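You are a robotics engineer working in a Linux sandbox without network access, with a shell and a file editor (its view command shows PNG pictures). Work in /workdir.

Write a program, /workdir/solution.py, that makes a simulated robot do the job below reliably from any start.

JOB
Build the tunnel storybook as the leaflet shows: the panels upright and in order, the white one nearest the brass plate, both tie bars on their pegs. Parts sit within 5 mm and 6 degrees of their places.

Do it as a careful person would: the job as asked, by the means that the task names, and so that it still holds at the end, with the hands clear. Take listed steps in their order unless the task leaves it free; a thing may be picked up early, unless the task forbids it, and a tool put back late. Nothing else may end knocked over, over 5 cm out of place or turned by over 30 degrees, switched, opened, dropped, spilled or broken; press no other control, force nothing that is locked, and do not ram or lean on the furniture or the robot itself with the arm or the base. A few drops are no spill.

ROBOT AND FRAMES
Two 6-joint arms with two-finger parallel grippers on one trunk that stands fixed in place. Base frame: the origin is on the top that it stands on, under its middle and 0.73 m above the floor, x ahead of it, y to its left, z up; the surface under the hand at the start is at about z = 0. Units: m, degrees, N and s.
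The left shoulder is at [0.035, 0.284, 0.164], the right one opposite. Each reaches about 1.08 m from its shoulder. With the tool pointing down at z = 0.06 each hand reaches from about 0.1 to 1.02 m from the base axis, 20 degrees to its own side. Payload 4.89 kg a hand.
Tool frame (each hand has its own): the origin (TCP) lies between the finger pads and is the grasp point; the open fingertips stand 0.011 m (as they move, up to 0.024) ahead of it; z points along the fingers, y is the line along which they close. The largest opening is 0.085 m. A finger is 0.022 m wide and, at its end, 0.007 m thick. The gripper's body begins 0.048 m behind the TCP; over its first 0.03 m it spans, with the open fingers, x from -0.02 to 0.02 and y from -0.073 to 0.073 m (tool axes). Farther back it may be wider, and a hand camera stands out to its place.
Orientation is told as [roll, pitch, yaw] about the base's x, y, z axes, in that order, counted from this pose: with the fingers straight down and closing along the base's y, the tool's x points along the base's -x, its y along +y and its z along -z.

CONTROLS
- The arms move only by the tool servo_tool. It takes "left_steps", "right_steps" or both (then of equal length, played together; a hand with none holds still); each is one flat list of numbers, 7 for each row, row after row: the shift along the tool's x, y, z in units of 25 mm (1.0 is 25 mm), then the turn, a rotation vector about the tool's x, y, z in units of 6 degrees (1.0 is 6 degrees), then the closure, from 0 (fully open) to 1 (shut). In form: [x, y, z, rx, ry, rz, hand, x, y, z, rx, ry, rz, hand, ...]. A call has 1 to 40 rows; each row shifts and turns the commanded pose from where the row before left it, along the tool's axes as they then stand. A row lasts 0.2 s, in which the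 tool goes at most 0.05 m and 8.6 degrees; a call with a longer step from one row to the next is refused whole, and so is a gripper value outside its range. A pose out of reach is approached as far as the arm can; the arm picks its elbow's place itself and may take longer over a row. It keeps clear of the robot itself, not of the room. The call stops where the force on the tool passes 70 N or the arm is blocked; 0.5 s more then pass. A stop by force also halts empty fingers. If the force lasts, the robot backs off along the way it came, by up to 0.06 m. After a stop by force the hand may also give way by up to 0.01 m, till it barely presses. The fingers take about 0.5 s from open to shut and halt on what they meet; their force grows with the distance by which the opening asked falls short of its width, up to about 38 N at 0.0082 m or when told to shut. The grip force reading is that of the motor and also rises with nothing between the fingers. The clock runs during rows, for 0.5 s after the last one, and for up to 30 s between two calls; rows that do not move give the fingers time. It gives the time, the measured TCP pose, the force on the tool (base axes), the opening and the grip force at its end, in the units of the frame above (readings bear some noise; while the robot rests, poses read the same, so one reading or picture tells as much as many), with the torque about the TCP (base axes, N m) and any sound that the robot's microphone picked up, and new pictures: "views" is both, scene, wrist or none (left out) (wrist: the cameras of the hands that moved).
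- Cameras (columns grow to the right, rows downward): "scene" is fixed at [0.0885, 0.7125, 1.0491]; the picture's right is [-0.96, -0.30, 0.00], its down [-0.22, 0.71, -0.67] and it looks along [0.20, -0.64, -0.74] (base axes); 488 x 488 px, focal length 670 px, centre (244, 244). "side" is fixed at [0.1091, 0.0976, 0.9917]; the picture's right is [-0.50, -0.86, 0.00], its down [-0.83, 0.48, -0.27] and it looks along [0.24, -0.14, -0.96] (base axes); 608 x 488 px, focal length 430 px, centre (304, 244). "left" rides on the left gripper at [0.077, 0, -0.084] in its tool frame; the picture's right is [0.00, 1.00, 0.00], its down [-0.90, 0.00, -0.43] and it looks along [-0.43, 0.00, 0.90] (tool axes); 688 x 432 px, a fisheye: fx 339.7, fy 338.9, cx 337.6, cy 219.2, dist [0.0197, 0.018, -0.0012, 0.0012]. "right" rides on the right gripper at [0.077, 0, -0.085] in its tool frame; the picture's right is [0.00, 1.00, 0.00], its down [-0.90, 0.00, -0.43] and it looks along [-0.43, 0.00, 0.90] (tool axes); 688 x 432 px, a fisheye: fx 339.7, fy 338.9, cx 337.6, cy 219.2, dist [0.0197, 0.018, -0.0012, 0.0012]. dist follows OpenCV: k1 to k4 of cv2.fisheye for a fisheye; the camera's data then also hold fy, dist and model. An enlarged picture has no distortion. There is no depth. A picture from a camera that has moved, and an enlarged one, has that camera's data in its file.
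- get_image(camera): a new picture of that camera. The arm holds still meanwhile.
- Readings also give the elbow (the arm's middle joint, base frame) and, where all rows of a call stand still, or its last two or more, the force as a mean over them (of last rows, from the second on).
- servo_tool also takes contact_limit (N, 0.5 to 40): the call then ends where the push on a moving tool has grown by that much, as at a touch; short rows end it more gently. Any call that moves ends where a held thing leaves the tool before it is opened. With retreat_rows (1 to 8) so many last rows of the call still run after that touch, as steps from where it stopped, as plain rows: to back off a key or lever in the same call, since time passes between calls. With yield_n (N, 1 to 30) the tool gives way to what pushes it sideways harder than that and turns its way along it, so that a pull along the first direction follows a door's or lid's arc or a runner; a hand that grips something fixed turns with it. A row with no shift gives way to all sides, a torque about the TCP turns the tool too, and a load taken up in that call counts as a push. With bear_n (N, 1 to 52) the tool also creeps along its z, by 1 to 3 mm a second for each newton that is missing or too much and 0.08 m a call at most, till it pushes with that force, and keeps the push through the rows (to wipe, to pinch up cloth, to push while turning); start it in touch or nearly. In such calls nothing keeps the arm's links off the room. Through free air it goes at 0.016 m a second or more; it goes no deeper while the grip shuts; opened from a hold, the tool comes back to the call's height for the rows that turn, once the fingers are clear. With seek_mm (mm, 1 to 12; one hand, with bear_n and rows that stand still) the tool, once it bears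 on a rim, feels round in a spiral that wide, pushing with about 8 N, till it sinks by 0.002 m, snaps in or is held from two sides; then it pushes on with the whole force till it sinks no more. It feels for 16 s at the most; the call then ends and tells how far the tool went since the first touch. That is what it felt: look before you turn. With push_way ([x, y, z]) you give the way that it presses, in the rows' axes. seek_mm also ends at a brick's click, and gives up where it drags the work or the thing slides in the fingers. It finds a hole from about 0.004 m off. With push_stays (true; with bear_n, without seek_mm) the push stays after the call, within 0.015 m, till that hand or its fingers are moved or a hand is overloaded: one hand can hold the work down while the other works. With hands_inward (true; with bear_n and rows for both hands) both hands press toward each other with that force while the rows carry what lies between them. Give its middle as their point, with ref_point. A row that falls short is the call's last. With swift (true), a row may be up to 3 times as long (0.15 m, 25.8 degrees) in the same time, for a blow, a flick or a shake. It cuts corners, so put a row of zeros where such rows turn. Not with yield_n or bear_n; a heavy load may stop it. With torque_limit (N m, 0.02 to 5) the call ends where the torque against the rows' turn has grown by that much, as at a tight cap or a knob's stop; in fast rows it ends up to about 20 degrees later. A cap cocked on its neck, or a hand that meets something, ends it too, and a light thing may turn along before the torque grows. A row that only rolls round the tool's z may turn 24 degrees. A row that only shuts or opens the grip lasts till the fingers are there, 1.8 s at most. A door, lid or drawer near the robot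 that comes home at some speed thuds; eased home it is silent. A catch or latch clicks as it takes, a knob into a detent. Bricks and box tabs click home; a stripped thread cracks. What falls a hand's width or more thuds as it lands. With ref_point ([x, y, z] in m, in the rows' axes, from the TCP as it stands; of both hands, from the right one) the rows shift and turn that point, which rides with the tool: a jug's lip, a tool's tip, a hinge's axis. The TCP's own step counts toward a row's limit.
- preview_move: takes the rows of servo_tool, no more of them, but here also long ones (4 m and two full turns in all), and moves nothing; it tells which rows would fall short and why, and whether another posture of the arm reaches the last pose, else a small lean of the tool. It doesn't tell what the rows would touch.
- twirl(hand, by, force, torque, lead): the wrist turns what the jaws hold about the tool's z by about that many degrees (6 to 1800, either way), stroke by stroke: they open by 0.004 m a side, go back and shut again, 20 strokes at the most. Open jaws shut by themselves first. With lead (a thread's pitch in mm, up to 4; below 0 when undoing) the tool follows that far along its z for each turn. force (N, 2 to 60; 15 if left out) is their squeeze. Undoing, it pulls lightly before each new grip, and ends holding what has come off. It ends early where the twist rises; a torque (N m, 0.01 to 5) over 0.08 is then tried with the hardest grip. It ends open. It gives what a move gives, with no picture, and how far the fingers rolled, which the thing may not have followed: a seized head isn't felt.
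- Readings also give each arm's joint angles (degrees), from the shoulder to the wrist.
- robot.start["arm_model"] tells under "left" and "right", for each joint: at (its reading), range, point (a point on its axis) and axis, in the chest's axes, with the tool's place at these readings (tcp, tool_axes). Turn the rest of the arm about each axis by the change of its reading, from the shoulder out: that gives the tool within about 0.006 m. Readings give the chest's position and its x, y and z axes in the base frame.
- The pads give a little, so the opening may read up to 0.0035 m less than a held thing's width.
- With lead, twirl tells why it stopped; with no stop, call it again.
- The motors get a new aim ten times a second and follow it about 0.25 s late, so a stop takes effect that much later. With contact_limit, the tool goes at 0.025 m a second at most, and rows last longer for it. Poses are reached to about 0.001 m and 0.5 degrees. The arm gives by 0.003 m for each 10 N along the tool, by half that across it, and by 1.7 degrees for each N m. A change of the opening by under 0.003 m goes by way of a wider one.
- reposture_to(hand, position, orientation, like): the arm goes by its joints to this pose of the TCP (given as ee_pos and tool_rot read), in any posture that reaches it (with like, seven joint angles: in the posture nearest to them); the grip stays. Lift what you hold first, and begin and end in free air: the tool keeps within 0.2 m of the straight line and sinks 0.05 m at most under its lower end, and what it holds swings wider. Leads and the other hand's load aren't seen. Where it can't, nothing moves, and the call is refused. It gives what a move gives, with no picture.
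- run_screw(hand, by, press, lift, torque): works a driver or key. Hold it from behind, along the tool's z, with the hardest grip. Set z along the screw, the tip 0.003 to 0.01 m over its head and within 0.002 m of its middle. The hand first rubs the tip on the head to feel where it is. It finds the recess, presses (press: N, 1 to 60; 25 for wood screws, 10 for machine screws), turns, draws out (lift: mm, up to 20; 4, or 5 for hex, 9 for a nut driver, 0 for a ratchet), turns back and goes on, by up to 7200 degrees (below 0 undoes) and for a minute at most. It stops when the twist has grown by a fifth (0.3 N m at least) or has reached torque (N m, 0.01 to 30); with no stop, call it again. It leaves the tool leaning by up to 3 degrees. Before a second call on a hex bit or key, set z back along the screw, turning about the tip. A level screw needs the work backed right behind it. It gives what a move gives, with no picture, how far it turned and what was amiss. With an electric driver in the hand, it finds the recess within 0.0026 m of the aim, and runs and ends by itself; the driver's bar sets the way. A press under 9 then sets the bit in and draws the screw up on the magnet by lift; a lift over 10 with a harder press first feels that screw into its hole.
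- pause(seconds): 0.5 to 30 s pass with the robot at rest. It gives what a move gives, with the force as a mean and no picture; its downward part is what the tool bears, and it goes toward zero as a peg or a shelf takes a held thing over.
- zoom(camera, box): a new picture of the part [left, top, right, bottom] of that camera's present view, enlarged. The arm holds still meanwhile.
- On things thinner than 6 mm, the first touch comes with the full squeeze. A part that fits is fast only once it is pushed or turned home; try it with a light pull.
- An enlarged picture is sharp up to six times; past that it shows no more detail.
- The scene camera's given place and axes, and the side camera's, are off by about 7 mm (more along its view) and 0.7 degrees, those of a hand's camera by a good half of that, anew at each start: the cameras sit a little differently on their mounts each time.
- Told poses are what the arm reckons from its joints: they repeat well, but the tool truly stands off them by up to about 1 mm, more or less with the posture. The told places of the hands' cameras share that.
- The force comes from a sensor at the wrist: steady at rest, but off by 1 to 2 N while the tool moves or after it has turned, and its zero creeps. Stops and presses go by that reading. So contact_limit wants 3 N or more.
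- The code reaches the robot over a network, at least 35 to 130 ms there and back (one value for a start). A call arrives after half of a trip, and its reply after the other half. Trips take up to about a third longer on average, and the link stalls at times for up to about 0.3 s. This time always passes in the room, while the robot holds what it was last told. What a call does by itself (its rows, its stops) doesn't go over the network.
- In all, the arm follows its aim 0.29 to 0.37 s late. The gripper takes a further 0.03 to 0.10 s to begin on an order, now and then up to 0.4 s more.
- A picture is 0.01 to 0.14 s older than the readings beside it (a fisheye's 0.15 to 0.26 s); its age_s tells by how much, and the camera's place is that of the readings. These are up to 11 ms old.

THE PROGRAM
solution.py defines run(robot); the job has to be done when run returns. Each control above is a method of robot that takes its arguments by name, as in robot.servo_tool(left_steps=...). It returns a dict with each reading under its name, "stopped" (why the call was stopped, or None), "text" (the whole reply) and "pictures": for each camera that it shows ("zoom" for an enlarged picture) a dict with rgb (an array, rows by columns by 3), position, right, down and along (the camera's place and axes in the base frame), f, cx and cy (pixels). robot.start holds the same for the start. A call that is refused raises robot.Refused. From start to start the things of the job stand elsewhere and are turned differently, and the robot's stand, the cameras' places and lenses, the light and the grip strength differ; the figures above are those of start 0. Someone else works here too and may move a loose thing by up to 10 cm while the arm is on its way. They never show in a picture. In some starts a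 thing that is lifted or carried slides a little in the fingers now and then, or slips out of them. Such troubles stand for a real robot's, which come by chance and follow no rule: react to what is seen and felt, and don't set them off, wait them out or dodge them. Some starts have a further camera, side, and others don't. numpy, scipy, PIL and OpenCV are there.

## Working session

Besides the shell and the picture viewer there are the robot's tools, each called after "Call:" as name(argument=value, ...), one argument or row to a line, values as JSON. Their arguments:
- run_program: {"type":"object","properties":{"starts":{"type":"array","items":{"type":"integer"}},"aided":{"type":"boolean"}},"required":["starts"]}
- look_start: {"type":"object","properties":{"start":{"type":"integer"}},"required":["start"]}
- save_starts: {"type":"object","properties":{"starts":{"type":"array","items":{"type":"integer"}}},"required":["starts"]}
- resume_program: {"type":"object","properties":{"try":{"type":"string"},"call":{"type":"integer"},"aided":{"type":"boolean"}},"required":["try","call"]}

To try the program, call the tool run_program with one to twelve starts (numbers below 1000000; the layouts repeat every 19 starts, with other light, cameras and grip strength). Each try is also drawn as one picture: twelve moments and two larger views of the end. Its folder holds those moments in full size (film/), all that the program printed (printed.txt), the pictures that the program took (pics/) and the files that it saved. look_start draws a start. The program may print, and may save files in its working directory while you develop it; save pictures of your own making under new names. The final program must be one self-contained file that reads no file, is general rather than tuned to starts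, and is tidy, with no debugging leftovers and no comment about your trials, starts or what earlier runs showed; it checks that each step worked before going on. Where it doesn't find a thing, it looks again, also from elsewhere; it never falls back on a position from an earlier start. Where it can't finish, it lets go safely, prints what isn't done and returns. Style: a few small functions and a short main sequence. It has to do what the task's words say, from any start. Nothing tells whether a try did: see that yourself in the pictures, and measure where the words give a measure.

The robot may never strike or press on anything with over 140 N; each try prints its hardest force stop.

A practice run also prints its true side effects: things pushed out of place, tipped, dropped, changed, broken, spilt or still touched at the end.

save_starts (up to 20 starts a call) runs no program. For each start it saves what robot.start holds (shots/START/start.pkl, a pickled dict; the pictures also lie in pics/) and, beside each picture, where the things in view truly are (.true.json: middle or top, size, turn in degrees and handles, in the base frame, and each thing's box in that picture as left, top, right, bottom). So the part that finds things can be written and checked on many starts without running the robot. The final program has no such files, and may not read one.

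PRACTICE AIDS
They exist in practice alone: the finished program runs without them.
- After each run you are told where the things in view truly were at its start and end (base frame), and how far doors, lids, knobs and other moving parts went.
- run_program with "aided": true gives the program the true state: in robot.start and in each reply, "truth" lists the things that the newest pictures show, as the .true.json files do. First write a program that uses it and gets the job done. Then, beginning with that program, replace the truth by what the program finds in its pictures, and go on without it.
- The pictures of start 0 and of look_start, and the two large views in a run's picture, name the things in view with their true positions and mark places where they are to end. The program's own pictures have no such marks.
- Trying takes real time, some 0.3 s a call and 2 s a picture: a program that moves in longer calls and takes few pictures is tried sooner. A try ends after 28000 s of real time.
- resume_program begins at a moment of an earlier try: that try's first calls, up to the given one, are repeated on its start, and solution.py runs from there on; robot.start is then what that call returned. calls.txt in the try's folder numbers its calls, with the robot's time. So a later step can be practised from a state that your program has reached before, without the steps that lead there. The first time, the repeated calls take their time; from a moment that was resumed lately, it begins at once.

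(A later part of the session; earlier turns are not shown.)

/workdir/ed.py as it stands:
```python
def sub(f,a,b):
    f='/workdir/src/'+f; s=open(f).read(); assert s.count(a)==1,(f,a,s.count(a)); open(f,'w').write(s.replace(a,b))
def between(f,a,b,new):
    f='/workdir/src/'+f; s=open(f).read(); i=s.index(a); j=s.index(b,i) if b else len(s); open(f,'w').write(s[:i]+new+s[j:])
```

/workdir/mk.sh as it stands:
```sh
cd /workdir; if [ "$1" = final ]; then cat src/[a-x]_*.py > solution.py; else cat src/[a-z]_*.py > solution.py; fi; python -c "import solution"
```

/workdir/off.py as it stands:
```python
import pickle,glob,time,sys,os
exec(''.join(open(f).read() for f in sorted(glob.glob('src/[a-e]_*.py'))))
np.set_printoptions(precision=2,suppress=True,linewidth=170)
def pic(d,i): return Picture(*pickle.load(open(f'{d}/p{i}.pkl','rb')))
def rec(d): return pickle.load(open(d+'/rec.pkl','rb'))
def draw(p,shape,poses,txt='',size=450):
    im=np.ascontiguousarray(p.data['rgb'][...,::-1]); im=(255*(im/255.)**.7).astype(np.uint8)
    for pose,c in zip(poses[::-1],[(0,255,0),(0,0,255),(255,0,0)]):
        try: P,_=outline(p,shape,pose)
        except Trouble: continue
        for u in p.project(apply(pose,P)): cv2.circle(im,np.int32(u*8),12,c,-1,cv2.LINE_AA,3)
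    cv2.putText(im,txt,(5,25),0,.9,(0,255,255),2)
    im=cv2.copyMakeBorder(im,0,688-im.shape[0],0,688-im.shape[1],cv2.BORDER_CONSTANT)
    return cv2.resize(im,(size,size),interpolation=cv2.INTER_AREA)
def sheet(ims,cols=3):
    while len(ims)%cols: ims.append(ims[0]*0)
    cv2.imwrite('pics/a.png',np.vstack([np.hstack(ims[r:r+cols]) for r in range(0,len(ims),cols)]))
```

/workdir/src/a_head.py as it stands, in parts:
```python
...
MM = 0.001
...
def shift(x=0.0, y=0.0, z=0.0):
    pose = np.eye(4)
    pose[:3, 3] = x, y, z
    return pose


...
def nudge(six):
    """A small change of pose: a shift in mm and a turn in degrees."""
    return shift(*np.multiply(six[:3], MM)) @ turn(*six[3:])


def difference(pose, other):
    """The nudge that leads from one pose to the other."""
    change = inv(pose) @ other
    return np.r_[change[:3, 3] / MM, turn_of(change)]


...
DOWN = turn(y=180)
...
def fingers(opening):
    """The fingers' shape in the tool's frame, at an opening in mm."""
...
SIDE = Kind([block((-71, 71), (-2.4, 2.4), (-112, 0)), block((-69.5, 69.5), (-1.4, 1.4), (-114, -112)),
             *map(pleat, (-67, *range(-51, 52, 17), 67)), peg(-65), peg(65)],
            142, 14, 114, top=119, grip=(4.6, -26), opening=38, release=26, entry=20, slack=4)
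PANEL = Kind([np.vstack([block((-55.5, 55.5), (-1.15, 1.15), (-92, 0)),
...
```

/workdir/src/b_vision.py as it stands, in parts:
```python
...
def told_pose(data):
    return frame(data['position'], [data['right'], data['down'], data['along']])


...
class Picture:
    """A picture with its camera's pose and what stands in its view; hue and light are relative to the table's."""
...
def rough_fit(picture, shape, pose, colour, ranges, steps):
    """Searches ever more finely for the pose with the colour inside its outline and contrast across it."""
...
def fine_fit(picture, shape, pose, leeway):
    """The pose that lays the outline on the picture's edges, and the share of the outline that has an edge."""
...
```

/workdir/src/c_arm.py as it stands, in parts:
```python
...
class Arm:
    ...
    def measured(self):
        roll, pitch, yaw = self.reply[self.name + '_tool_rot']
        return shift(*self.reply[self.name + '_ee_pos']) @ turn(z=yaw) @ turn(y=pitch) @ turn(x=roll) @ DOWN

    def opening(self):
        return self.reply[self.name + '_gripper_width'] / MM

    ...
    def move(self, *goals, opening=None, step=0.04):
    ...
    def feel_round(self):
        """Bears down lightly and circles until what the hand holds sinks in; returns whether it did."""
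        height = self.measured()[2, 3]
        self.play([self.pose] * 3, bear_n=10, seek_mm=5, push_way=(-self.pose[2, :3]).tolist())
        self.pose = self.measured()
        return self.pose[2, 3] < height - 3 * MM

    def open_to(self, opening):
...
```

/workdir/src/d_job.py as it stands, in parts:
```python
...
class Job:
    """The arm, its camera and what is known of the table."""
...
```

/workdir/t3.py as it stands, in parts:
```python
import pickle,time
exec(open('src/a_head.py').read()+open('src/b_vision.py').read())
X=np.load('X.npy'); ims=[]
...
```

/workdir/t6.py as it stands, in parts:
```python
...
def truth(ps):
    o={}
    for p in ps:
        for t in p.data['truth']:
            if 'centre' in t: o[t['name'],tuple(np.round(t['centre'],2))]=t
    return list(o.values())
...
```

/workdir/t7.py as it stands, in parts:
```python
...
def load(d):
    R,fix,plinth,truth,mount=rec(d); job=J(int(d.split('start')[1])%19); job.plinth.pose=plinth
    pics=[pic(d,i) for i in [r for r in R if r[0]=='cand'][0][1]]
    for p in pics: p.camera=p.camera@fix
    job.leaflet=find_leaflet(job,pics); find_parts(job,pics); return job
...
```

View /workdir/runs/037_start62/film.png

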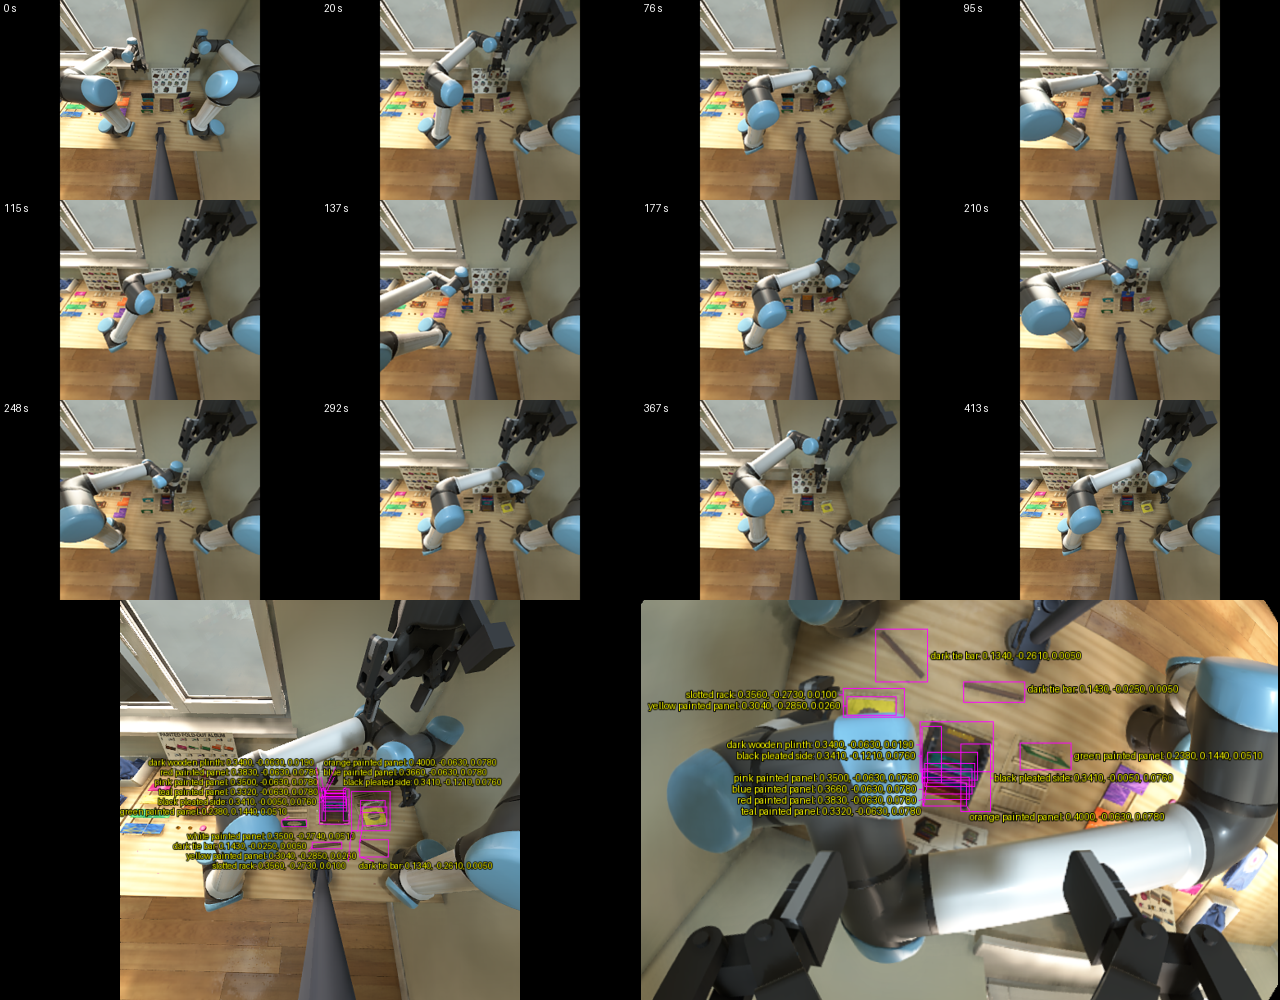

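View /workdir/runs/037_start60/film.png

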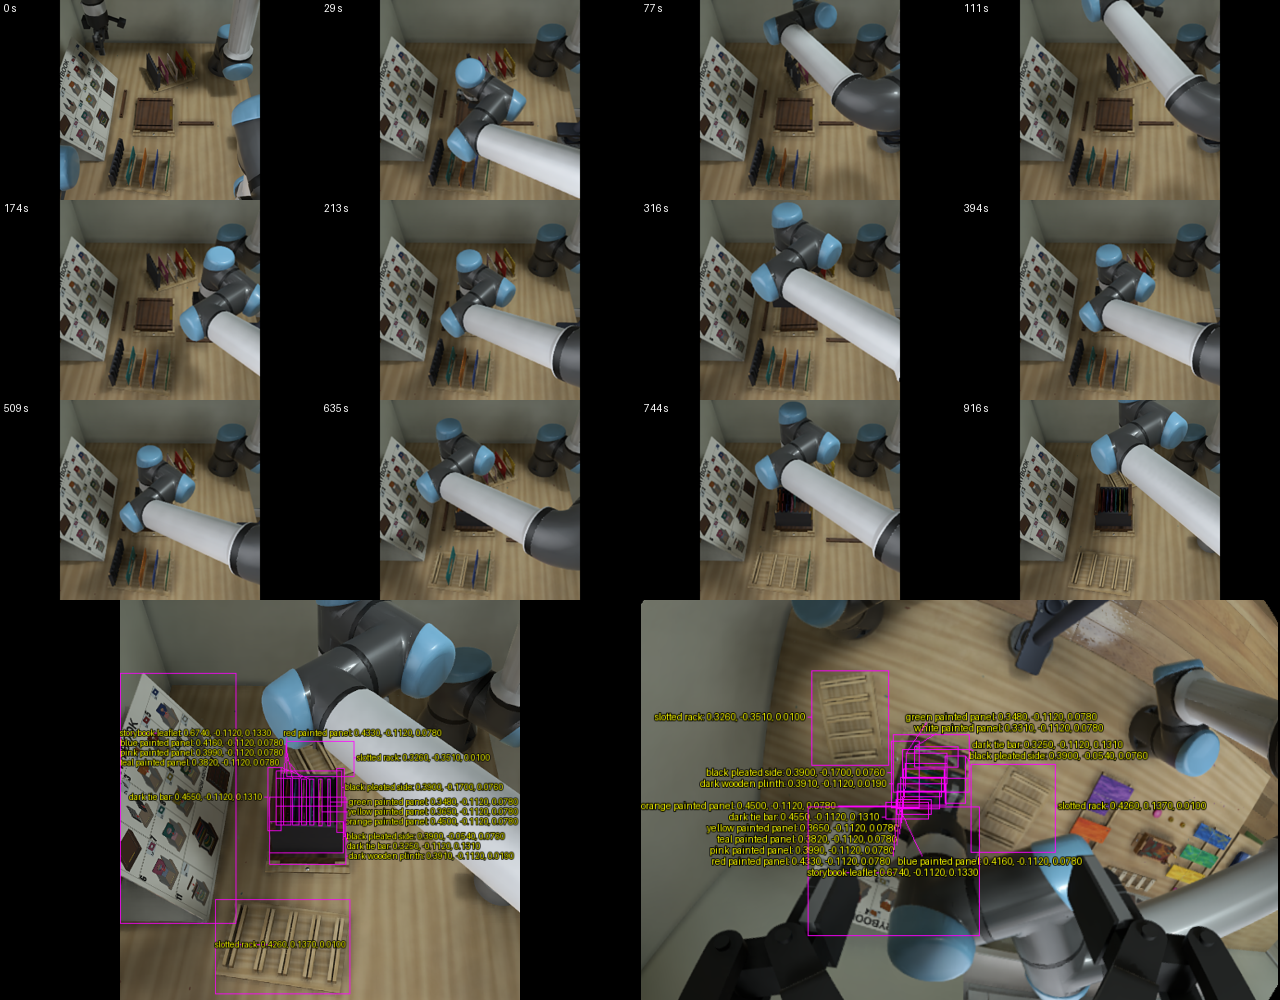

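```bash
cd /workdir; sh mk.sh; cat sh.sh
```

```text
# compact log
sed -n '/calib/,$p' $1/o.txt | sed 's/  */ /g; s/99999[0-9]*//g; s/00000[0-9]*//g; s/; the commanded pose is now the measured one//g; s/\[ /[/g; s/ \]/]/g; s/\. / /g; s/\.\]/]/g' | awk '/ cand/{sub(/\].*/,"]"); sub(/ cand/,""); printf "%s;",$0; next} /^#|END|TROUB/{printf "\n"} / rough/{printf " r%s",$4; next} / fine/{printf " f%s",$3; next} {printf "%s |",$0}'; echo
```

Call:
run_program(
  starts=[60,59,64],
  aided=true,
)

```text
start 60: the program ran to its end; ended at 319 s after 175 calls; force stops 0; side effects: none; picture: runs/038_start60/film.png
truly, at the start (base frame, m): black pleated side middle [0.514, 0.127, 0.069], turned 173.0 degrees; black pleated side middle [0.403, -0.319, 0.069], turned -156.0 degrees; white painted panel middle [0.316, -0.357, 0.051], turned -66.0 degrees; green painted panel middle [0.33, 0.149, 0.051], turned -97.0 degrees; yellow painted panel middle [0.234, -0.393, 0.051], turned -66.0 degrees; teal painted panel middle [0.464, 0.133, 0.051], turned -97.0 degrees; pink painted panel middle [0.357, -0.339, 0.051], turned -66.0 degrees; blue painted panel middle [0.375, 0.143, 0.051], turned -97.0 degrees; red painted panel middle [0.275, -0.375, 0.051], turned -66.0 degrees; orange painted panel middle [0.42, 0.138, 0.051], turned -97.0 degrees; dark tie bar middle [0.212, -0.079, 0.005], turned -179.0 degrees; dark tie bar middle [0.534, -0.178, 0.005], turned -92.0 degrees; storybook leaflet middle [0.674, -0.112, 0.133], turned -90.0 degrees; brown front cover middle [0.54, 0.392, 0.014], turned -90.0 degrees; orange page flap middle [0.455, 0.37, 0.012], turned to -0.0 degrees (shut 180.0, open 0.0); dark wooden plinth middle [0.39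, -0.112, 0.019], turned -90.0 degrees
truly, at the end (base frame, m): black pleated side middle [0.39, -0.171, 0.076], turned 90.0 degrees; black pleated side middle [0.39, -0.054, 0.076], turned -90.0 degrees; white painted panel middle [0.308, -0.361, 0.051], turned -66.0 degrees; green painted panel middle [0.329, 0.148, 0.051], turned -97.0 degrees; yellow painted panel middle [0.224, -0.397, 0.051], turned -66.0 degrees; teal painted panel middle [0.463, 0.133, 0.051], turned -97.0 degrees; pink painted panel middle [0.348, -0.343, 0.051], turned -66.0 degrees; blue painted panel middle [0.374, 0.143, 0.051], turned -97.0 degrees; red painted panel middle [0.246, -0.387, 0.058], turned -66.0 degrees; orange painted panel middle [0.45, -0.113, 0.078], turned -90.0 degrees; dark tie bar middle [0.212, -0.079, 0.005], turned -179.0 degrees; dark tie bar middle [0.182, 0.0, 0.005], turned 180.0 degrees; slotted rack middle [0.316, -0.357, 0.01], turned -66.0 degrees
truly, parts that move: orange page flap turns from 180 (shut) to 0 (open) degrees: -0 at the start, -0 to -0 on the way, -0 at the end; purple page flap turns from 180 (shut) to 0 (open) degrees: -0 at the start, -0 to -0 on the way, -0 at the end
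red panel: stopped in row 10 (left hand): the held thing left the tool; the commanded pose is now the measured one
red panel: the fingers closed to 14 mm instead of 2
red panel: the fingers met something on their way
red panel: the fingers met something on their way
red panel: the fingers closed to 14 mm instead of 2
Stopped: five tries did not bring the red panel to its place
Not in place: red panel, blue panel, pink panel, teal panel, yellow panel, green panel, white panel, back tie bar, front tie bar

start 59: the program ran to its end; ended at 528 s after 292 calls; force stops 0; side effects: none; picture: runs/038_start59/film.png
truly, at the start (base frame, m): black pleated side middle [0.33, 0.04, 0.069], turned 177.0 degrees; black pleated side middle [0.403, -0.389, 0.069], turned -163.0 degrees; white painted panel middle [0.312, -0.416, 0.051], turned -73.0 degrees; green painted panel middle [0.146, 0.05, 0.051], turned -93.0 degrees; yellow painted panel middle [0.226, -0.442, 0.051], turned -73.0 degrees; teal painted panel middle [0.281, 0.042, 0.051], turned -93.0 degrees; pink painted panel middle [0.355, -0.404, 0.051], turned -73.0 degrees; blue painted panel middle [0.191, 0.047, 0.051], turned -93.0 degrees; red painted panel middle [0.269, -0.429, 0.051], turned -73.0 degrees; orange painted panel middle [0.236, 0.045, 0.051], turned -93.0 degrees; dark tie bar middle [0.096, -0.151, 0.005], turned -2.0 degrees; dark tie bar middle [0.419, -0.152, 0.005], turned -72.0 degrees; storybook leaflet middle [0.572, -0.192, 0.133], turned -92.0 degrees; slotted rack middle [0.244, 0.044, 0.01], turned -93.0 degrees; slotted rack middle [0.32, -0.414, 0.01], turned -73.0 degrees; dark wooden plinth middle [0.29, -0.162, 0.019], turned -90.0 degrees
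truly, at the end (base frame, m): black pleated side middle [0.29, -0.104, 0.076], turned -90.0 degrees; black pleated side middle [0.29, -0.222, 0.076], turned 90.0 degrees; white painted panel middle [0.232, -0.163, 0.078], turned -90.0 degrees; green painted panel middle [0.248, -0.162, 0.078], turned -90.0 degrees; yellow painted panel middle [0.265, -0.162, 0.078], turned -90.0 degrees; teal painted panel middle [0.283, -0.162, 0.078], turned -90.0 degrees; pink painted panel middle [0.3, -0.163, 0.078], turned -90.0 degrees; blue painted panel middle [0.317, -0.163, 0.078], turned -90.0 degrees; red painted panel middle [0.333, -0.163, 0.078], turned -90.0 degrees; orange painted panel middle [0.35, -0.163, 0.078], turned -90.0 degrees; dark tie bar middle [0.225, -0.162, 0.131], turned -90.0 degrees; dark tie bar middle [0.354, -0.162, 0.131], turned -90.0 degrees; dark wooden plinth middle [0.291, -0.163, 0.019], turned -90.0 degrees; slotted rack middle [0.238, 0.045, 0.01], turned -93.0 degrees; slotted rack middle [0.32, -0.414, 0.01], turned -73.0 degrees; storybook leaflet middle [0.572, -0.192, 0.133], turned -92.0 degrees
truly, parts that move: orange page flap turns from 180 (shut) to 0 (open) degrees: -0 at the start, -0 to -0 on the way, -0 at the end; purple page flap turns from 180 (shut) to 0 (open) degrees: -0 at the start, -0 to -0 on the way, -0 at the end
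back tie bar: stopped in row 11 (left hand): the held thing left the tool; the commanded pose is now the measured one
orange panel: stopped in row 8 (left hand): the held thing left the tool; the commanded pose is now the measured one
green panel: it does not go in
The storybook is built.

start 64: the program ran to its end; ended at 499 s after 273 calls; force stops 0; side effects: none; picture: runs/038_start64/film.png
truly, at the start (base frame, m): black pleated side middle [0.449, 0.186, 0.069], turned -169.0 degrees; black pleated side middle [0.376, -0.261, 0.069], turned -154.0 degrees; white painted panel middle [0.291, -0.303, 0.051], turned -64.0 degrees; green painted panel middle [0.267, 0.152, 0.051], turned -79.0 degrees; yellow painted panel middle [0.21, -0.343, 0.051], turned -64.0 degrees; teal painted panel middle [0.4, 0.177, 0.051], turned -79.0 degrees; pink painted panel middle [0.331, -0.283, 0.051], turned -64.0 degrees; blue painted panel middle [0.311, 0.16, 0.051], turned -79.0 degrees; red painted panel middle [0.25, -0.323, 0.051], turned -64.0 degrees; orange painted panel middle [0.356, 0.168, 0.051], turned -79.0 degrees; dark tie bar middle [0.193, -0.043, 0.005], turned -90.0 degrees; dark tie bar middle [0.483, -0.103, 0.005], turned -102.0 degrees; storybook leaflet middle [0.617, -0.106, 0.133], turned -90.0 degrees; brown front cover middle [0.49, 0.442, 0.014], turned -90.0 degrees; orange page flap middle [0.405, 0.42, 0.012], turned to -0.0 degrees (shut 180.0, open 0.0); dark wooden plinth middle [0.34, -0.062, 0.019], turned -90.0 degrees
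truly, at the end (base frame, m): black pleated side middle [0.34, -0.121, 0.076], turned 90.0 degrees; black pleated side middle [0.34, -0.004, 0.076], turned -90.0 degrees; white painted panel middle [0.281, -0.063, 0.078], turned -90.0 degrees; green painted panel middle [0.298, -0.063, 0.078], turned -90.0 degrees; yellow painted panel middle [0.315, -0.063, 0.078], turned -90.0 degrees; teal painted panel middle [0.332, -0.063, 0.078], turned -90.0 degrees; pink painted panel middle [0.349, -0.063, 0.078], turned -90.0 degrees; blue painted panel middle [0.366, -0.063, 0.078], turned -90.0 degrees; red painted panel middle [0.383, -0.063, 0.078], turned -90.0 degrees; orange painted panel middle [0.4, -0.063, 0.078], turned -90.0 degrees; dark tie bar middle [0.404, -0.063, 0.131], turned -90.0 degrees; dark tie bar middle [0.275, -0.063, 0.131], turned -90.0 degrees; dark wooden plinth middle [0.341, -0.063, 0.019], turned -90.0 degrees; slotted rack middle [0.297, -0.3, 0.01], turned -64.0 degrees; slotted rack middle [0.36, 0.169, 0.01], turned -80.0 degrees; storybook leaflet middle [0.617, -0.106, 0.133], turned -90.0 degrees
truly, parts that move: orange page flap turns from 180 (shut) to 0 (open) degrees: -0 at the start, -0 to -0 on the way, -0 at the end; purple page flap turns from 180 (shut) to 0 (open) degrees: -0 at the start, -0 to -0 on the way, -0 at the end
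The storybook is built.
```

```bash
cd /workdir; sh sh.sh runs/038_start60 | cut -c1-1100; echo; sh sh.sh runs/038_start59 | grep -E "calib|!" | cut -c1-1100; sh sh.sh runs/038_start64 | grep -E "MOVED|!" | cut -c1-500
```

```text
 calib [-2.1 -2.9 -0.8 0 -0.2 -0] [-0.1 -0.2 0.2 -0 0] hue 0.12 -0.25 | left side [4 6.1 0 0 3]; right side [0.8 6.6 0 1 3]; orange panel [-2.2 1.8 0 1 0]; red panel [3.1 -0.3 0 0 0]; blue panel [-1.1 0.9 0 1 0]; pink panel [3.1 -0.3 0 0 0]; teal panel [1 0.1 0 1 0]; yellow panel [-0.9 0.4 0 0 0]; green panel [-1 -0.1 0 1 0]; white panel [3.6 0.6 0 0 0]; back tie bar [0 -1 0 -1 0]; front tie bar [0 -0 0 2 0];
# 34 front tie bar | r0.70 f0.97 seen 37 [0 0.3 0 0.3 0] | grip [-0 -0 1] | r0.69 f0.85 held 45 [0.4 0.1 0] err [-0.4 -0.6 -0.4 0.2 0] | touch 1 9.8 | r0.71 f0.98 seen 52 [-0.1 0.4 0.1 -0.3 0] |
# 52 left side | r0.75 f0.86 seen 55 [0.3 0 -0.1 -0.3 3] | grip [-0 -0 1] | r0.74 f0.80 held 63 [-0 -0 0] err [-0.1 0.2 0.4 -0.1 0] | touch 1 10.0 | r0.64 f0.83 seen 70 [0.3 -0.5 0.2 -0.1 0] |
# 70 right side | r0.75 f0.84 seen 73 [0.2 0.3 -0.2 0.2 3] | grip [0 0 -1] | r0.70 f0.82 held 81 [-0.8 -0.3 0] err [0.1 0.1 -0.3 -0.2 0] | touch 1 9.8 | r0.66 f0.88 seen 88 [0.1 0.7 0.2 -0.2 0] |
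# 88 orange panel | r0.69 f0.92 seen 91 [0.4 -0.2 -0 0.4 0] | grip [0 0 -1] | held 97 [0 0 0] err [0.4 0.6 0.1 0.1 0] | touch 1 10.3 | r0.70 f0.98 seen 104 [0.4 0.6 0.2 0 0] |
# 104 red panel | r0.73 f0.92 seen 107 [0.3 -1.1 -0 -0.3 0] | grip [-0 -0 1] | STOP 112 stopped in row 10 (left hand): the held thing left the tool | SLID 112 [-0.2 23.3 -151.1 0.3 -31] w 0.0 z 0.258 | ! 112 pick stopped in row 10 (left hand): the held thing left the tool | r0.44 f0.54 r0.39 f0.47 seen 119 None | red panel [-3.1 20 -8 0 31]; blue panel [1 0.1 0 1 0]; pink panel [3.1 -0.3 0 0 0]; teal panel [-1.1 0.9 0 1 0]; yellow panel [77.2 45.3 0 42 2]; green panel [-6.1 0.4 0 1 0]; white panel [3.6 0.6 0 0 0]; back tie bar [0 0 0 0 0]; front tie bar [0 1 0 -1 0]; r0.44 f0.71 seen 138 [-0.1 21.7 -7.3 -0.6 31] | grip [-0 -0 1] | RACK 142 [-3 -3] | SLID 142 [-0.4 -17.5 4.8 0.5 -30] w 14.0 z 0.099 | ! 143 pick the fingers closed to 14 mm instead of 2 | r0.43 f0.69 seen 147 [0.3 23.1 -6.3 -0.6 31] | grip [-0 -0 1] | touch 1 3.7 | ! 150 pick the fingers met something on their way | r0.44 f0.62 r0.43 f0.67 seen 157 [-9.3 22.7 -7.2 -0.5 31] | grip [-0 -0 1] | touch 1 3.3 | ! 160 pick the fingers met something on their way | r0.43 f0.68 seen 164 [-9.2 21.9 -7.4 -0.3 31] | grip [-0 -0 1] |
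TROUBLE 175 |VERDICT BAD 332.9 [('red panel', array([275 , -186.5, 20 , -24 , 31])), ('blue panel', array([-255 , -41.5, 27 , 7 , 0])), ('pink panel', array([231 , -50.5, 27 , -24 , 2])), ('teal panel', array([-245 , 81.5, 27 , 7 , 0])), ('yellow panel', array([285 , -140.5, 27 , -24 , 2])), ('green panel', array([-260 , -18.5, 27 , 7 , 0])), ('white panel', array([249 , -22.5, 27 , -24 , 0])), ('back tie bar', array([-33., -243., 126., -1., 0])), ('front tie bar', array([-33., -113., 126., -1., 0]))] |
END calls 175 t 318.7 real 420 cpu 74 |

 calib [0.5 0.4 10.1 0.2 0.4 0.5] [-0.4 0.8 0.2 0.1 0] hue 0.08 -0.20 | left side [-0.1 6.5 0 0 3]; right side [3.8 6.5 0 1 3]; orange panel [-1 -0.1 0 0 0]; red panel [5.1 -0.6 0 1 0]; blue panel [1.1 -0.9 0 0 0]; pink panel [4.1 -0.1 0 -2 0]; teal panel [-0.1 1 0 0 0]; yellow panel [2.5 1.3 0 1 0]; green panel [0 -0 0 0 0]; white panel [4.4 0.7 0 1 0]; back tie bar [2.2 0.3 0 0 0]; front tie bar [0.1 -1 0 -1 0];
# 34 back tie bar | r0.79 f0.98 seen 37 [1 -0.3 -0 -0.3 0] | grip [-0 -0 1] | STOP 42 stopped in row 11 (left hand): the held thing left the tool | SOUND 42 heard: thud | SLID 42 [0.3 -0.9 -194.8 0.2 -0] w 0.0 z 0.219 | ! 42 pick stopped in row 11 (left hand): the held thing left the tool | r0.82 f0.97 seen 46 [1.2 0.5 0 -0.2 0] | grip [-0 -0 1] | r0.72 f0.91 held 54 [-0.6 0.3 0] err [0.3 0.2 -0.1 0.2 0] | touch 1 9.9 | r0.84 f0.99 seen 61 [1.4 0.8 0.1 -0.2 0] |
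# 101 orange panel | r0.72 f0.95 seen 104 [1.1 -0 0 -0.2 0] | grip [-0 -0 1] | STOP 109 stopped in row 8 (left hand): the held thing left the tool | SLID 109 [-1 1.5 -120.5 0.2 -2] w 0.0 z 0.220 | ! 109 pick stopped in row 8 (left hand): the held thing left the tool | r0.73 f0.96 seen 113 [1.3 0.7 0.1 -0.2 2] | grip [-0 -0 1] | held 119 [0 0 0] err [1.3 -0 -0.2 0.1 0] | touch 1 9.7 | r0.72 f0.95 seen 126 [0.5 0.1 0.2 0.1 0] |
# 206 green panel | r0.76 f0.89 seen 209 [1.5 0.5 0 0.1 2] | grip [-0 -0 1] | SLID 215 [-3.8 0 -1.7 -0.1 -4] w 2.0 z 0.259 | held 215 [0 0 0] err [3.8 -0 1.7 0.1 4] | touch 1 44.0 | ! 218 put it does not go in | SLID 220 [-2.6 -0.2 -2 -0 -1] w 2.0 z 0.117 | touch 1 117.0 | SEEK : [-0.0021, 0.0028, -0.0153] |c | r0.79 f0.90 seen 226 [1.7 0.2 -0 -0 1] | grip [-0 -0 1] | held 232 [0 0 0] err [0.7 -0.1 0.3 0.1 0] | touch 1 9.8 | r0.74 f0.98 seen 239 [1.4 0.4 0.2 -0 0] |
```

```bash
cd /workdir
cat > src/y_test.py <<'E'
def resumed(robot):
    robot.start['arm_model']={'left':{'point':[[0.06,0.42,0]]},'right':{'point':[[0.06,-0.42,0]]}}
    robot.start['pictures']=robot.get_image(camera='left')['pictures']
    return Job(robot)
def run(robot):
    LOG(robot.start['text'][:900])
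    job=resumed(robot); arm=job.arm; arm.closure=1
    def tr(tag):
        LOG(tag,arm.reply['left_ee_pos'],arm.reply['left_tool_rot'],arm.reply['left_contact_force'],arm.reply['left_torque'],arm.opening(),[(t['centre'],t['yaw'],t['tilt']) for t in D.truth['black pleated side']],D.truth['dark wooden plinth'][0]['centre'])
    tr('at'); arm.feel_round(); tr('seek'); LOG(arm.reply['stopped'])
    arm.move(shift(z=.02)@arm.pose); tr('up')
E
sh mk.sh; python - <<'E'
import cv2,numpy as np
ims=[cv2.resize(cv2.imread(f'runs/037_start60/pics/{n}_zoom.png'),(480,300)) for n in '099 108 117 125 139 148 179 187 227'.split()]
im=np.vstack([np.hstack(ims[i*3:i*3+3]) for i in range(3)]); cv2.imwrite('pics/a.png',(255*(im/255)**.6).astype('uint8'))
E
```

```text
(no output)
```

Call:
resume_program(
  try="037_start60",
  call=94,
  aided=true,
)

```text
start 60: the program ran to its end; ended at 214 s after 3 calls; force stops 0; side effects: tb side is still touched; picture: runs/039_start60/film.png
truly, at the start (base frame, m): black pleated side middle [0.514, 0.127, 0.069], turned 173.0 degrees; black pleated side middle [0.403, -0.319, 0.069], turned -156.0 degrees; white painted panel middle [0.316, -0.357, 0.051], turned -66.0 degrees; green painted panel middle [0.33, 0.149, 0.051], turned -97.0 degrees; yellow painted panel middle [0.234, -0.393, 0.051], turned -66.0 degrees; teal painted panel middle [0.464, 0.133, 0.051], turned -97.0 degrees; pink painted panel middle [0.357, -0.339, 0.051], turned -66.0 degrees; blue painted panel middle [0.375, 0.143, 0.051], turned -97.0 degrees; red painted panel middle [0.275, -0.375, 0.051], turned -66.0 degrees; orange painted panel middle [0.42, 0.138, 0.051], turned -97.0 degrees; dark tie bar middle [0.212, -0.079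, 0.005], turned -179.0 degrees; dark tie bar middle [0.534, -0.178, 0.005], turned -92.0 degrees; storybook leaflet middle [0.674, -0.112, 0.133], turned -90.0 degrees; brown front cover middle [0.54, 0.392, 0.014], turned -90.0 degrees; orange page flap middle [0.455, 0.37, 0.012], turned to -0.0 degrees (shut 180.0, open 0.0); dark wooden plinth middle [0.39, -0.112, 0.019], turned -90.0 degrees
truly, at the end (base frame, m): black pleated side middle [0.514, 0.127, 0.069], turned 173.0 degrees; black pleated side middle [0.39, -0.056, 0.091], turned -90.0 degrees; white painted panel middle [0.316, -0.357, 0.051], turned -66.0 degrees; green painted panel middle [0.33, 0.149, 0.051], turned -97.0 degrees; yellow painted panel middle [0.234, -0.393, 0.051], turned -66.0 degrees; teal painted panel middle [0.464, 0.133, 0.051], turned -97.0 degrees; pink painted panel middle [0.358, -0.338, 0.051], turned -66.0 degrees; blue painted panel middle [0.375, 0.143, 0.051], turned -97.0 degrees; red painted panel middle [0.275, -0.375, 0.051], turned -66.0 degrees; orange painted panel middle [0.42, 0.138, 0.051], turned -97.0 degrees; dark tie bar middle [0.183, 0.0, 0.005], turned 180.0 degrees; dark tie bar middle [0.517, -0.113, 0.005], turned -92.0 degrees; dark wooden plinth middle [0.39, -0.113, 0.019], turned -90.0 degrees; slotted rack middle [0.428, 0.137, 0.01], turned -97.0 degrees; storybook leaflet middle [0.674, -0.112, 0.133], turned -90.0 degrees; slotted rack middle [0.324, -0.353, 0.01], turned -66.0 degrees
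truly, parts that move: orange page flap turns from 180 (shut) to 0 (open) degrees: -0 at the start, -0 to -0 on the way, -0 at the end; purple page flap turns from 180 (shut) to 0 (open) degrees: -0 at the start, -0 to -0 on the way, -0 at the end
```

View /workdir/pics/a.png

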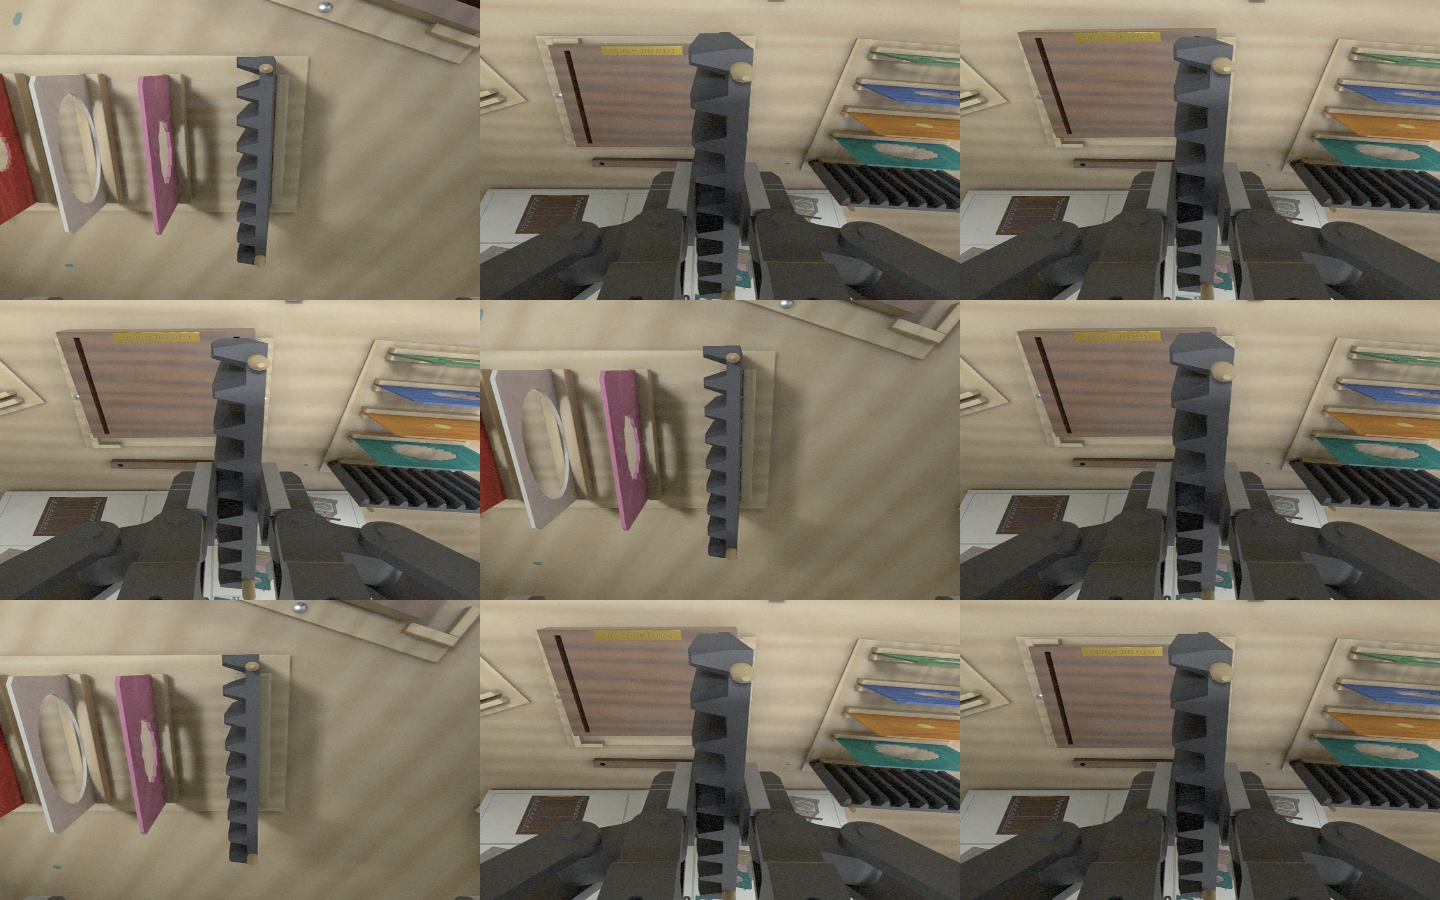

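```bash
cd /workdir; cat runs/039_start60/o.txt | cut -c1-700; ls runs/037_start60
```

```text
t: 195.6
left_ee_pos: [0.39, -0.0538, 0.1309]
left_tool_rot: [-0.1, -0.2, 0.1]
left_contact_force: [-0.2, -0.5, 0.3]
left_torque: [0.02, -0.14, 0.0]
left_gripper_width: 0.014
left_grasp_force: 29.1
left_joint angles: [41.7, 16.8, 0.0, 103.6, 120.6, 90.0, 41.8]
left_elbow: [0.1471, 0.3329, 0.5711]
right_ee_pos: [0.1798, -0.1149, 0.6902]
right_tool_rot: [-0.2, 0.0, 20.0]
right_contact_force: [-0.1, 0.7, 0.0]
right_torque: [-0.1, -0.01, 0.0]
right_gripper_width: 0.0852
right_grasp_force: 0.0
right_joint angles: [44.5, 1.5, 0.0, 27.3, 28.7, 90.1, 24.5]
right_elbow: [0.0631, -0.407, 0.5891]
left joints allow a turn about the tool's z of: [210.0, -130.0]
chest position: [-0.0, -0.0001, 0.1641]
chest axes: [[1.0, 0.0, 0.0], [0.0, 1.0, 0.0], [0.0, 0.0, 1.0]]
stopped in row 6 (left hand): the force on the tool changed by as much as was asked; the commanded pose now lies on the row's line, as far 
at [0.39, -0.0538, 0.1309] [-0.1, -0.2, 0.1] [-0.2, -0.5, 0.3] [0.02, -0.14, 0.0] 14.0 [([0.514, 0.127, 0.069], 173.0, 3), ([0.39, -0.054, 0.076], -90.0, 0)] [0.39, -0.112, 0.019]
  SEEK : [0.0005, -0.0041, -0.0006]
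c
seek [0.3902, -0.0581, 0.1302] [1.2, 1.0, 0.0] [-2.5, 6.2, 7.1] [0.39, 0.02, -0.01] 14.0 [([0.514, 0.127, 0.069], 173.0, 3), ([0.39, -0.056, 0.076], -90.0, 2)] [0.39, -0.113, 0.019]
None
up [0.39, -0.0578, 0.1459] [0.7, 0.9, 0.0] [-0.7, 2.7, -2.5] [0.25, -0.14, -0.03] 14.0 [([0.514, 0.127, 0.069], 173.0, 3), ([0.39, -0.056, 0.091], -90.0, 2)] [0.39, -0.113, 0.019]
END calls 3 t 214.4 real 24 cpu 0
calls.txt
film
film.png
pics
printed.txt
solution.py
```

```bash
cd /workdir; cat > t9.py <<'E'
from off import *
import json
from PIL import Image
R,fix,P,th,M=rec('runs/038_start60'); print(P[:3,3]*1000)
hue=pickle.load(open(glob.glob('runs/038_start60/p*.pkl')[0],'rb'))[2]
ims=[]
for n in '108 117 148 227'.split():
    d=json.load(open(f'runs/037_start60/pics/{n}_zoom.json')); d['rgb']=np.array(Image.open(f'runs/037_start60/pics/{n}_zoom.png').convert('RGB'))
    tool=told_pose(d)@inv(M); p=Picture(d,told_pose(d)@fix,hue,[(fingers(11),tool)])
    grip=nudge([0,4.6,-26,0,0,0])@nudge([0,0,24,0,0,180])@DOWN; start=tool@inv(grip)
    pose,score=rough_fit(p,SIDE.shape,start,'black',[6,1.5,26,0,0,0],[1.5,.75,2,1,1,1]); pose2,share=fine_fit(p,SIDE.shape,pose,[2,.5,2,.2,.2,.3])
    print(n,score,share,difference(start,pose),difference(start,pose2)); ims.append(draw(p,SIDE.shape,[pose2],size=700))
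cv2.imwrite('pics/a.png',np.hstack(ims[:2]))
E
python t9.py
```

```text
[ 389.85 -112.25   32.18]
108 0.7461943 0.79982436 [ 0.37 -0.56  0.5  -0.    0.    0.  ] [ 0.04 -0.63  0.21 -0.04 -0.03  0.07]
117 0.51363087 0.69774795 [-2.25 -0.75 -8.    0.   -0.   -0.  ] [-1.45 -0.66 -6.88  0.3   0.37 -0.45]
148 0.72638685 0.80930907 [ 0.75 -0.75  0.    0.    0.   -0.  ] [ 0.21 -0.63 -0.16 -0.01 -0.06 -0.11]
227 0.7029306 0.7901263 [-0.   -0.56 -1.    0.   -0.   -0.  ] [-0.29 -0.71 -0.8   0.19  0.    0.22]
```

```bash
cd /workdir; for d in runs/01[6-9]_* runs/02[4-8]_*; do [ -f $d/o.txt ] && sh sh.sh $d | grep -E "^# [0-9]+ .*(side|bar) \|" | grep -E "SEEK|touch 1 1[2-9]|touch 1 [2-9][0-9]" | sed "s/r0\.[0-9]* f[01]\.[0-9]* //g; s/seen [0-9]* \[[^]]*\]//g; s#^#${d:5}#" | cut -c1-420; done
```

```text
016_start6# 70 right side |  | grip [-0 -0 1] | SLID 77 [0.6 0.2 -1.5 -0 -3] w 14.0 z 0.117 | held 81 [0.8 -1.6 0] err [0.4 0.1 -0.5 -0.1 0] | touch 1 29.0 | SEEK : [-0.0003, 0.0017, -0.0199] |c | touch 1 9.0 |  |
016_start7# 261 front tie bar |  | grip [-0 -0 1] | held 272 [0.3 0.6 0] err [0.7 -0 0.6 0.1 0] | touch 1 15.8 | SEEK : [-0.0021, -0.0035, -0.0017] | | touch 1 9.1 |  |VERDICT OK 1.4 [] |
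017_start13# 52 left side |  | grip [-0 -0 1] | SLID 59 [1.6 -0.4 -0.1 -0.4 -3] w 14.0 z 0.117 | held 63 [0.3 0.1 0] err [-1.4 0.1 0.1 0.4 0] | touch 1 29.8 | SEEK : [-0.0001, 0.0011, -0.0199] |c | SLID 67 [0.7 0.3 -0.2 -0 -0] w 14.0 z 0.124 | touch 1 9.7 |  |
017_start14# 70 right side |  | grip [0 0 -1] | held 81 [-0.2 -0.1 0] err [0.2 -0.4 0.8 0 0] | SLID 82 [0.5 0.2 -6.1 -0 -0] w 14.1 z 0.166 | touch 1 15.2 | SEEK : [-0.0016, 0.0015, -0.0006] |c | held 88 [0.6 -6.5 0] err [-0.4 0.3 -1.5 -0.4 0] | touch 1 8.4 |  |
017_start15# 52 left side |  | grip [-0 -0 1] | SLID 60 [0.2 0 -1.2 -0.5 -3] w 13.8 z 0.277 | SLID 61 [0.8 0.9 -1 0.2 -0] w 13.8 z 0.277 | held 63 [0.1 -0.5 0] err [-1.2 -0.4 0.8 -0.3 0] | touch 1 30.0 | SEEK : [-0.0006, 0.0012, -0.02] |che | touch 1 9.8 |  |
017_start21# 70 right side |  | grip [-0 -16 1] | held 81 [-0.5 -0.4 0] err [-0.4 -0.3 -0 0 0] | SLID 83 [-0.3 0.4 -4.3 -0.1 -0] w 14.1 z 0.130 | touch 1 13.1 |  |
018_start12# 34 left side |  | grip [-0 -0 1] | SLID 41 [1.4 0.3 0.2 0.6 -3] w 14.0 z 0.117 | SLID 44 [1.2 0.3 -0.8 -0.2 -0] w 14.0 z 0.277 | held 45 [0.6 0.6 0] err [-0.6 -0.3 1.4 0.2 0] | touch 1 30.4 | SEEK : [-0.0004, 0.0016, -0.02] |che | touch 1 10.4 |  |
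024_start29# 52 right side |  | grip [0 -8 -1] | held 63 [-0.2 -0.8 0] err [1.4 -0 -0.8 0.2 0] | touch 1 29.0 | SEEK : [-0.0014, 0.0018, -0.0006] |c | touch 1 8.0 |  |
028_start49# 52 left side |  | grip [-0 -0 1] | held 63 [1.9 -0.6 0] err [0.2 -0.9 0.3 0.2 1] | touch 1 29.4 | SEEK : [-0.001, 0.0014, -0.0201] |ch | touch 1 9.3 |  |
028_start55# 52 left side |  | grip [-0 -0 1] | held 63 [1 -0.2 0] err [0.4 -0.2 1.2 -0.2 0] | SLID 64 [1.4 0.3 -5.2 0.2 -0] w 14.1 z 0.167 | touch 1 14.1 | SEEK : [-0.0028, -0.0011, 0.0007] |c | held 70 [0.8 -4.4 0] err [0.1 0.2 1.4 0.1 1] | touch 1 29.4 | SEEK : [-0.0008, 0.0002, -0.0193] |c | touch 1 9.9 |  |
```

```bash
cd /workdir; for d in runs/01[3-9]_* runs/02[4-8]_* runs/038_*; do [ -f $d/o.txt ] && awk -v d=${d:5} '/^# /{n=$3" "$4} /SLID/{ if ($0 ~ /w 0\.[0-9] /) print d,n,$0}' $d/o.txt | sed 's/  */ /g; s/9999[0-9]*//; s/0000[0-9]*//' ; done; ls -d runs/01[3-9]_* runs/02[4-8]_* | cut -c6-8 | uniq -c | tr '\n' ' '
```

```text
016_start17 teal panel SLID 160 [ -0.3 2.9 -103.2 -0.2 -1. ] w 0.0 z 0.202
016_start7 pink panel SLID 162 [ -1.5 3.4 -140.5 -0.3 -2. ] w 0.0 z 0.239
016_start9 back tie SLID 223 [50.4 41.5 0.5 5.7 -0. ] w 0.0 z 0.026
016_start9 back tie SLID 235 [ -91. 260.7 -126.3 5.1 -0. ] w 0.0 z 0.152
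016_start9 back tie SLID 244 [ -93.5 260.8 -126.1 5.2 -0. ] w 0.0 z 0.152
016_start9 back tie SLID 253 [ -91.7 262.3 -126.2 4.8 -0. ] w 0.0 z 0.152
016_start9 back tie SLID 262 [ -92.6 261.5 -126.4 5.1 -0. ] w 0.0 z 0.152
017_start18 teal panel SLID 160 [ -0.4 51.1 -163.7 0.2 -90. ] w 0.0 z 0.234
017_start9 front tie SLID 243 [ 103.8 -139.9 -69.4 27.6 -0. ] w 0.0 z 0.221
024_start22 right side SLID 78 [ 5.8 -27.6 -162.8 -0.2 -83. ] w 0.0 z 0.241
024_start24 back tie SLID 205 [-42.9 65.2 0.8 -11.5 -0. ] w 0.0 z 0.025
024_start28 pink panel SLID 144 [ -0.2 2. -98.9 -0.1 -0. ] w 0.0 z 0.198
024_start30 blue panel SLID 128 [ -0.1 1.9 -107.6 0.5 -0. ] w 0.0 z 0.207
028_start44 blue panel SLID 128 [ 0.5 1.4 -116.7 0.2 -0. ] w 0.0 z 0.216
028_start48 orange panel SLID 78 [ 0.6 0.1 -100. -0.3 -0. ] w 0.0 z 0.199
028_start48 front tie SLID 233 [ 72.2 93.9 -70.1 0.8 -0. ] w 0.0 z 0.221
028_start53 red panel SLID 112 [ -1.5 -0.1 -107.8 0.9 -0. ] w 0.0 z 0.207
028_start55 white panel SLID 217 [ -1.1 0.3 -124.6 0.1 -0. ] w 0.0 z 0.224
028_start55 front tie SLID 261 [ 63.3 -164.8 -69.7 28.2 -0. ] w 0.0 z 0.221
028_start55 front tie SLID 292 [ 0.1 -0.5 -135.1 0.1 -0. ] w 0.0 z 0.161
028_start55 front tie SLID 293 [ 0.1 -0.7 -161.4 0.1 -0. ] w 0.0 z 0.190
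028_start55 front tie SLID 301 [ -1.2 22.4 -194.8 0.1 -180. ] w 0.0 z 0.220
038_start59 back tie SLID 42 [ 0.3 -0.9 -194.8 0.2 -0. ] w 0.0 z 0.219
038_start59 orange panel SLID 109 [ -1. 1.5 -120.5 0.2 -2. ] w 0.0 z 0.220
038_start60 red panel SLID 112 [ -0.2 23.3 -151.1 0.3 -31. ] w 0.0 z 0.258
      6 013       1 014       4 015       6 016       8 017       1 018       1 019      12 024       1 025       1 026      10 027      12 028 
```

```bash
cd /workdir; cat sc2.py; python sc2.py 016 017 024 028 038 2>&1 | cut -c1-600 | tail -20
```

```text
import glob,re,sys
rows=[];held=[]
for d in sorted(sum((glob.glob(f'runs/{r}_*') for r in sys.argv[1:]),[])):
    for l in open(d+'/o.txt'):
        w=l.split()
        if not w: continue
        if w[0]=='rough': r=(w[1],w[2],float(w[3]))
        if w[0]=='fine': f=float(w[2])
        if w[0]=='seen': rows.append((round(r[2]+f,2),d[5:].replace('start',''),r[0],r[1],r[2],f,'None' in l))
        if w[0]=='held': held.append((round(r[2]+f,2),d[5:].replace('start',''),r[0],r[1],r[2],f))
rows.sort(); print(len(rows))
print('lowest accepted',*[r[:6] for r in rows if not r[6]][:14],sep='\n'); print('highest rejected',*[r[:6] for r in rows if r[6]][-6:],sep='\n'); print('held',*sorted(held)[:5],sep='\n')
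(1.13, '038_60', '173', 'red', 0.44, 0.69)
(1.15, '016_9', '249', 'brown', 0.49, 0.66)
(1.15, '038_60', '138', 'red', 0.44, 0.71)
(1.22, '028_52', '70', 'black', 0.53, 0.69)
(1.26, '017_13', '252', 'white', 0.52, 0.74)
(1.28, '017_21', '88', 'black', 0.5, 0.78)
(1.3, '028_47', '203', 'white', 0.44, 0.86)
highest rejected
(0.76, '017_18', '189', 'teal', 0.37, 0.39)
(0.78, '024_22', '146', 'black', 0.31, 0.47)
(0.86, '038_60', '119', 'red', 0.39, 0.47)
(0.96, '024_22', '164', 'black', 0.4, 0.56)
(1.31, '017_13', '118', 'orange', 0.53, 0.78)
(1.31, '017_13', '96', 'orange', 0.53, 0.78)
held
(1.26, '017_13', '252', 'white', 0.52, 0.74)
(1.3, '028_47', '203', 'white', 0.44, 0.86)
(1.31, '017_21', '203', 'white', 0.48, 0.83)
(1.32, '028_49', '83', 'black', 0.62, 0.7)
(1.33, '028_46', '203', 'white', 0.61, 0.72)
```

```bash
cd /workdir; cp src/y_test.py y_resume4.txt; cp y_keep.txt src/y_test.py; python - <<'E'
from ed import *
sub('a_head.py',"entry=20, slack=4)","entry=20, slack=12)")
sub('c_arm.py','''        height = self.measured()[2, 3]
''','''        start = self.measured()
''')
sub('c_arm.py','''        return self.pose[2, 3] < height - 3 * MM
''','''        sunk = self.pose[2, 3] < start[2, 3] - 3 * MM
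        if not sunk:
            self.move(start)  # so that nothing stays wedged
        return sunk
''')
E
sh mk.sh final; awk 'length>120' solution.py; cp solution.py old/final_v3.py; grep -n -A11 "def feel_round" solution.py; cat ev.sh
```

```text
432:    def feel_round(self):
433-        """Bears down lightly and circles until what the hand holds sinks in; returns whether it did."""
434-        start = self.measured()
435-        self.play([self.pose] * 3, bear_n=10, seek_mm=5, push_way=(-self.pose[2, :3]).tolist())
436-        self.pose = self.measured()
437-        sunk = self.pose[2, 3] < start[2, 3] - 3 * MM
438-        if not sunk:
439-            self.move(start)  # so that nothing stays wedged
440-        return sunk
441-
442-    def open_to(self, opening):
443-        self.move(self.pose, opening=opening)
for d in runs/$1*; do echo "== $d $(grep -h VERD $d/o.txt | cut -c1-20) seek $(grep -c SEEK $d/o.txt) $(grep END $d/o.txt)"; sh sh.sh $d | grep "MOVED\|STOP\|SOUND\| ! \|None\|rror$2" | cut -c1-${3:-600}; done
```

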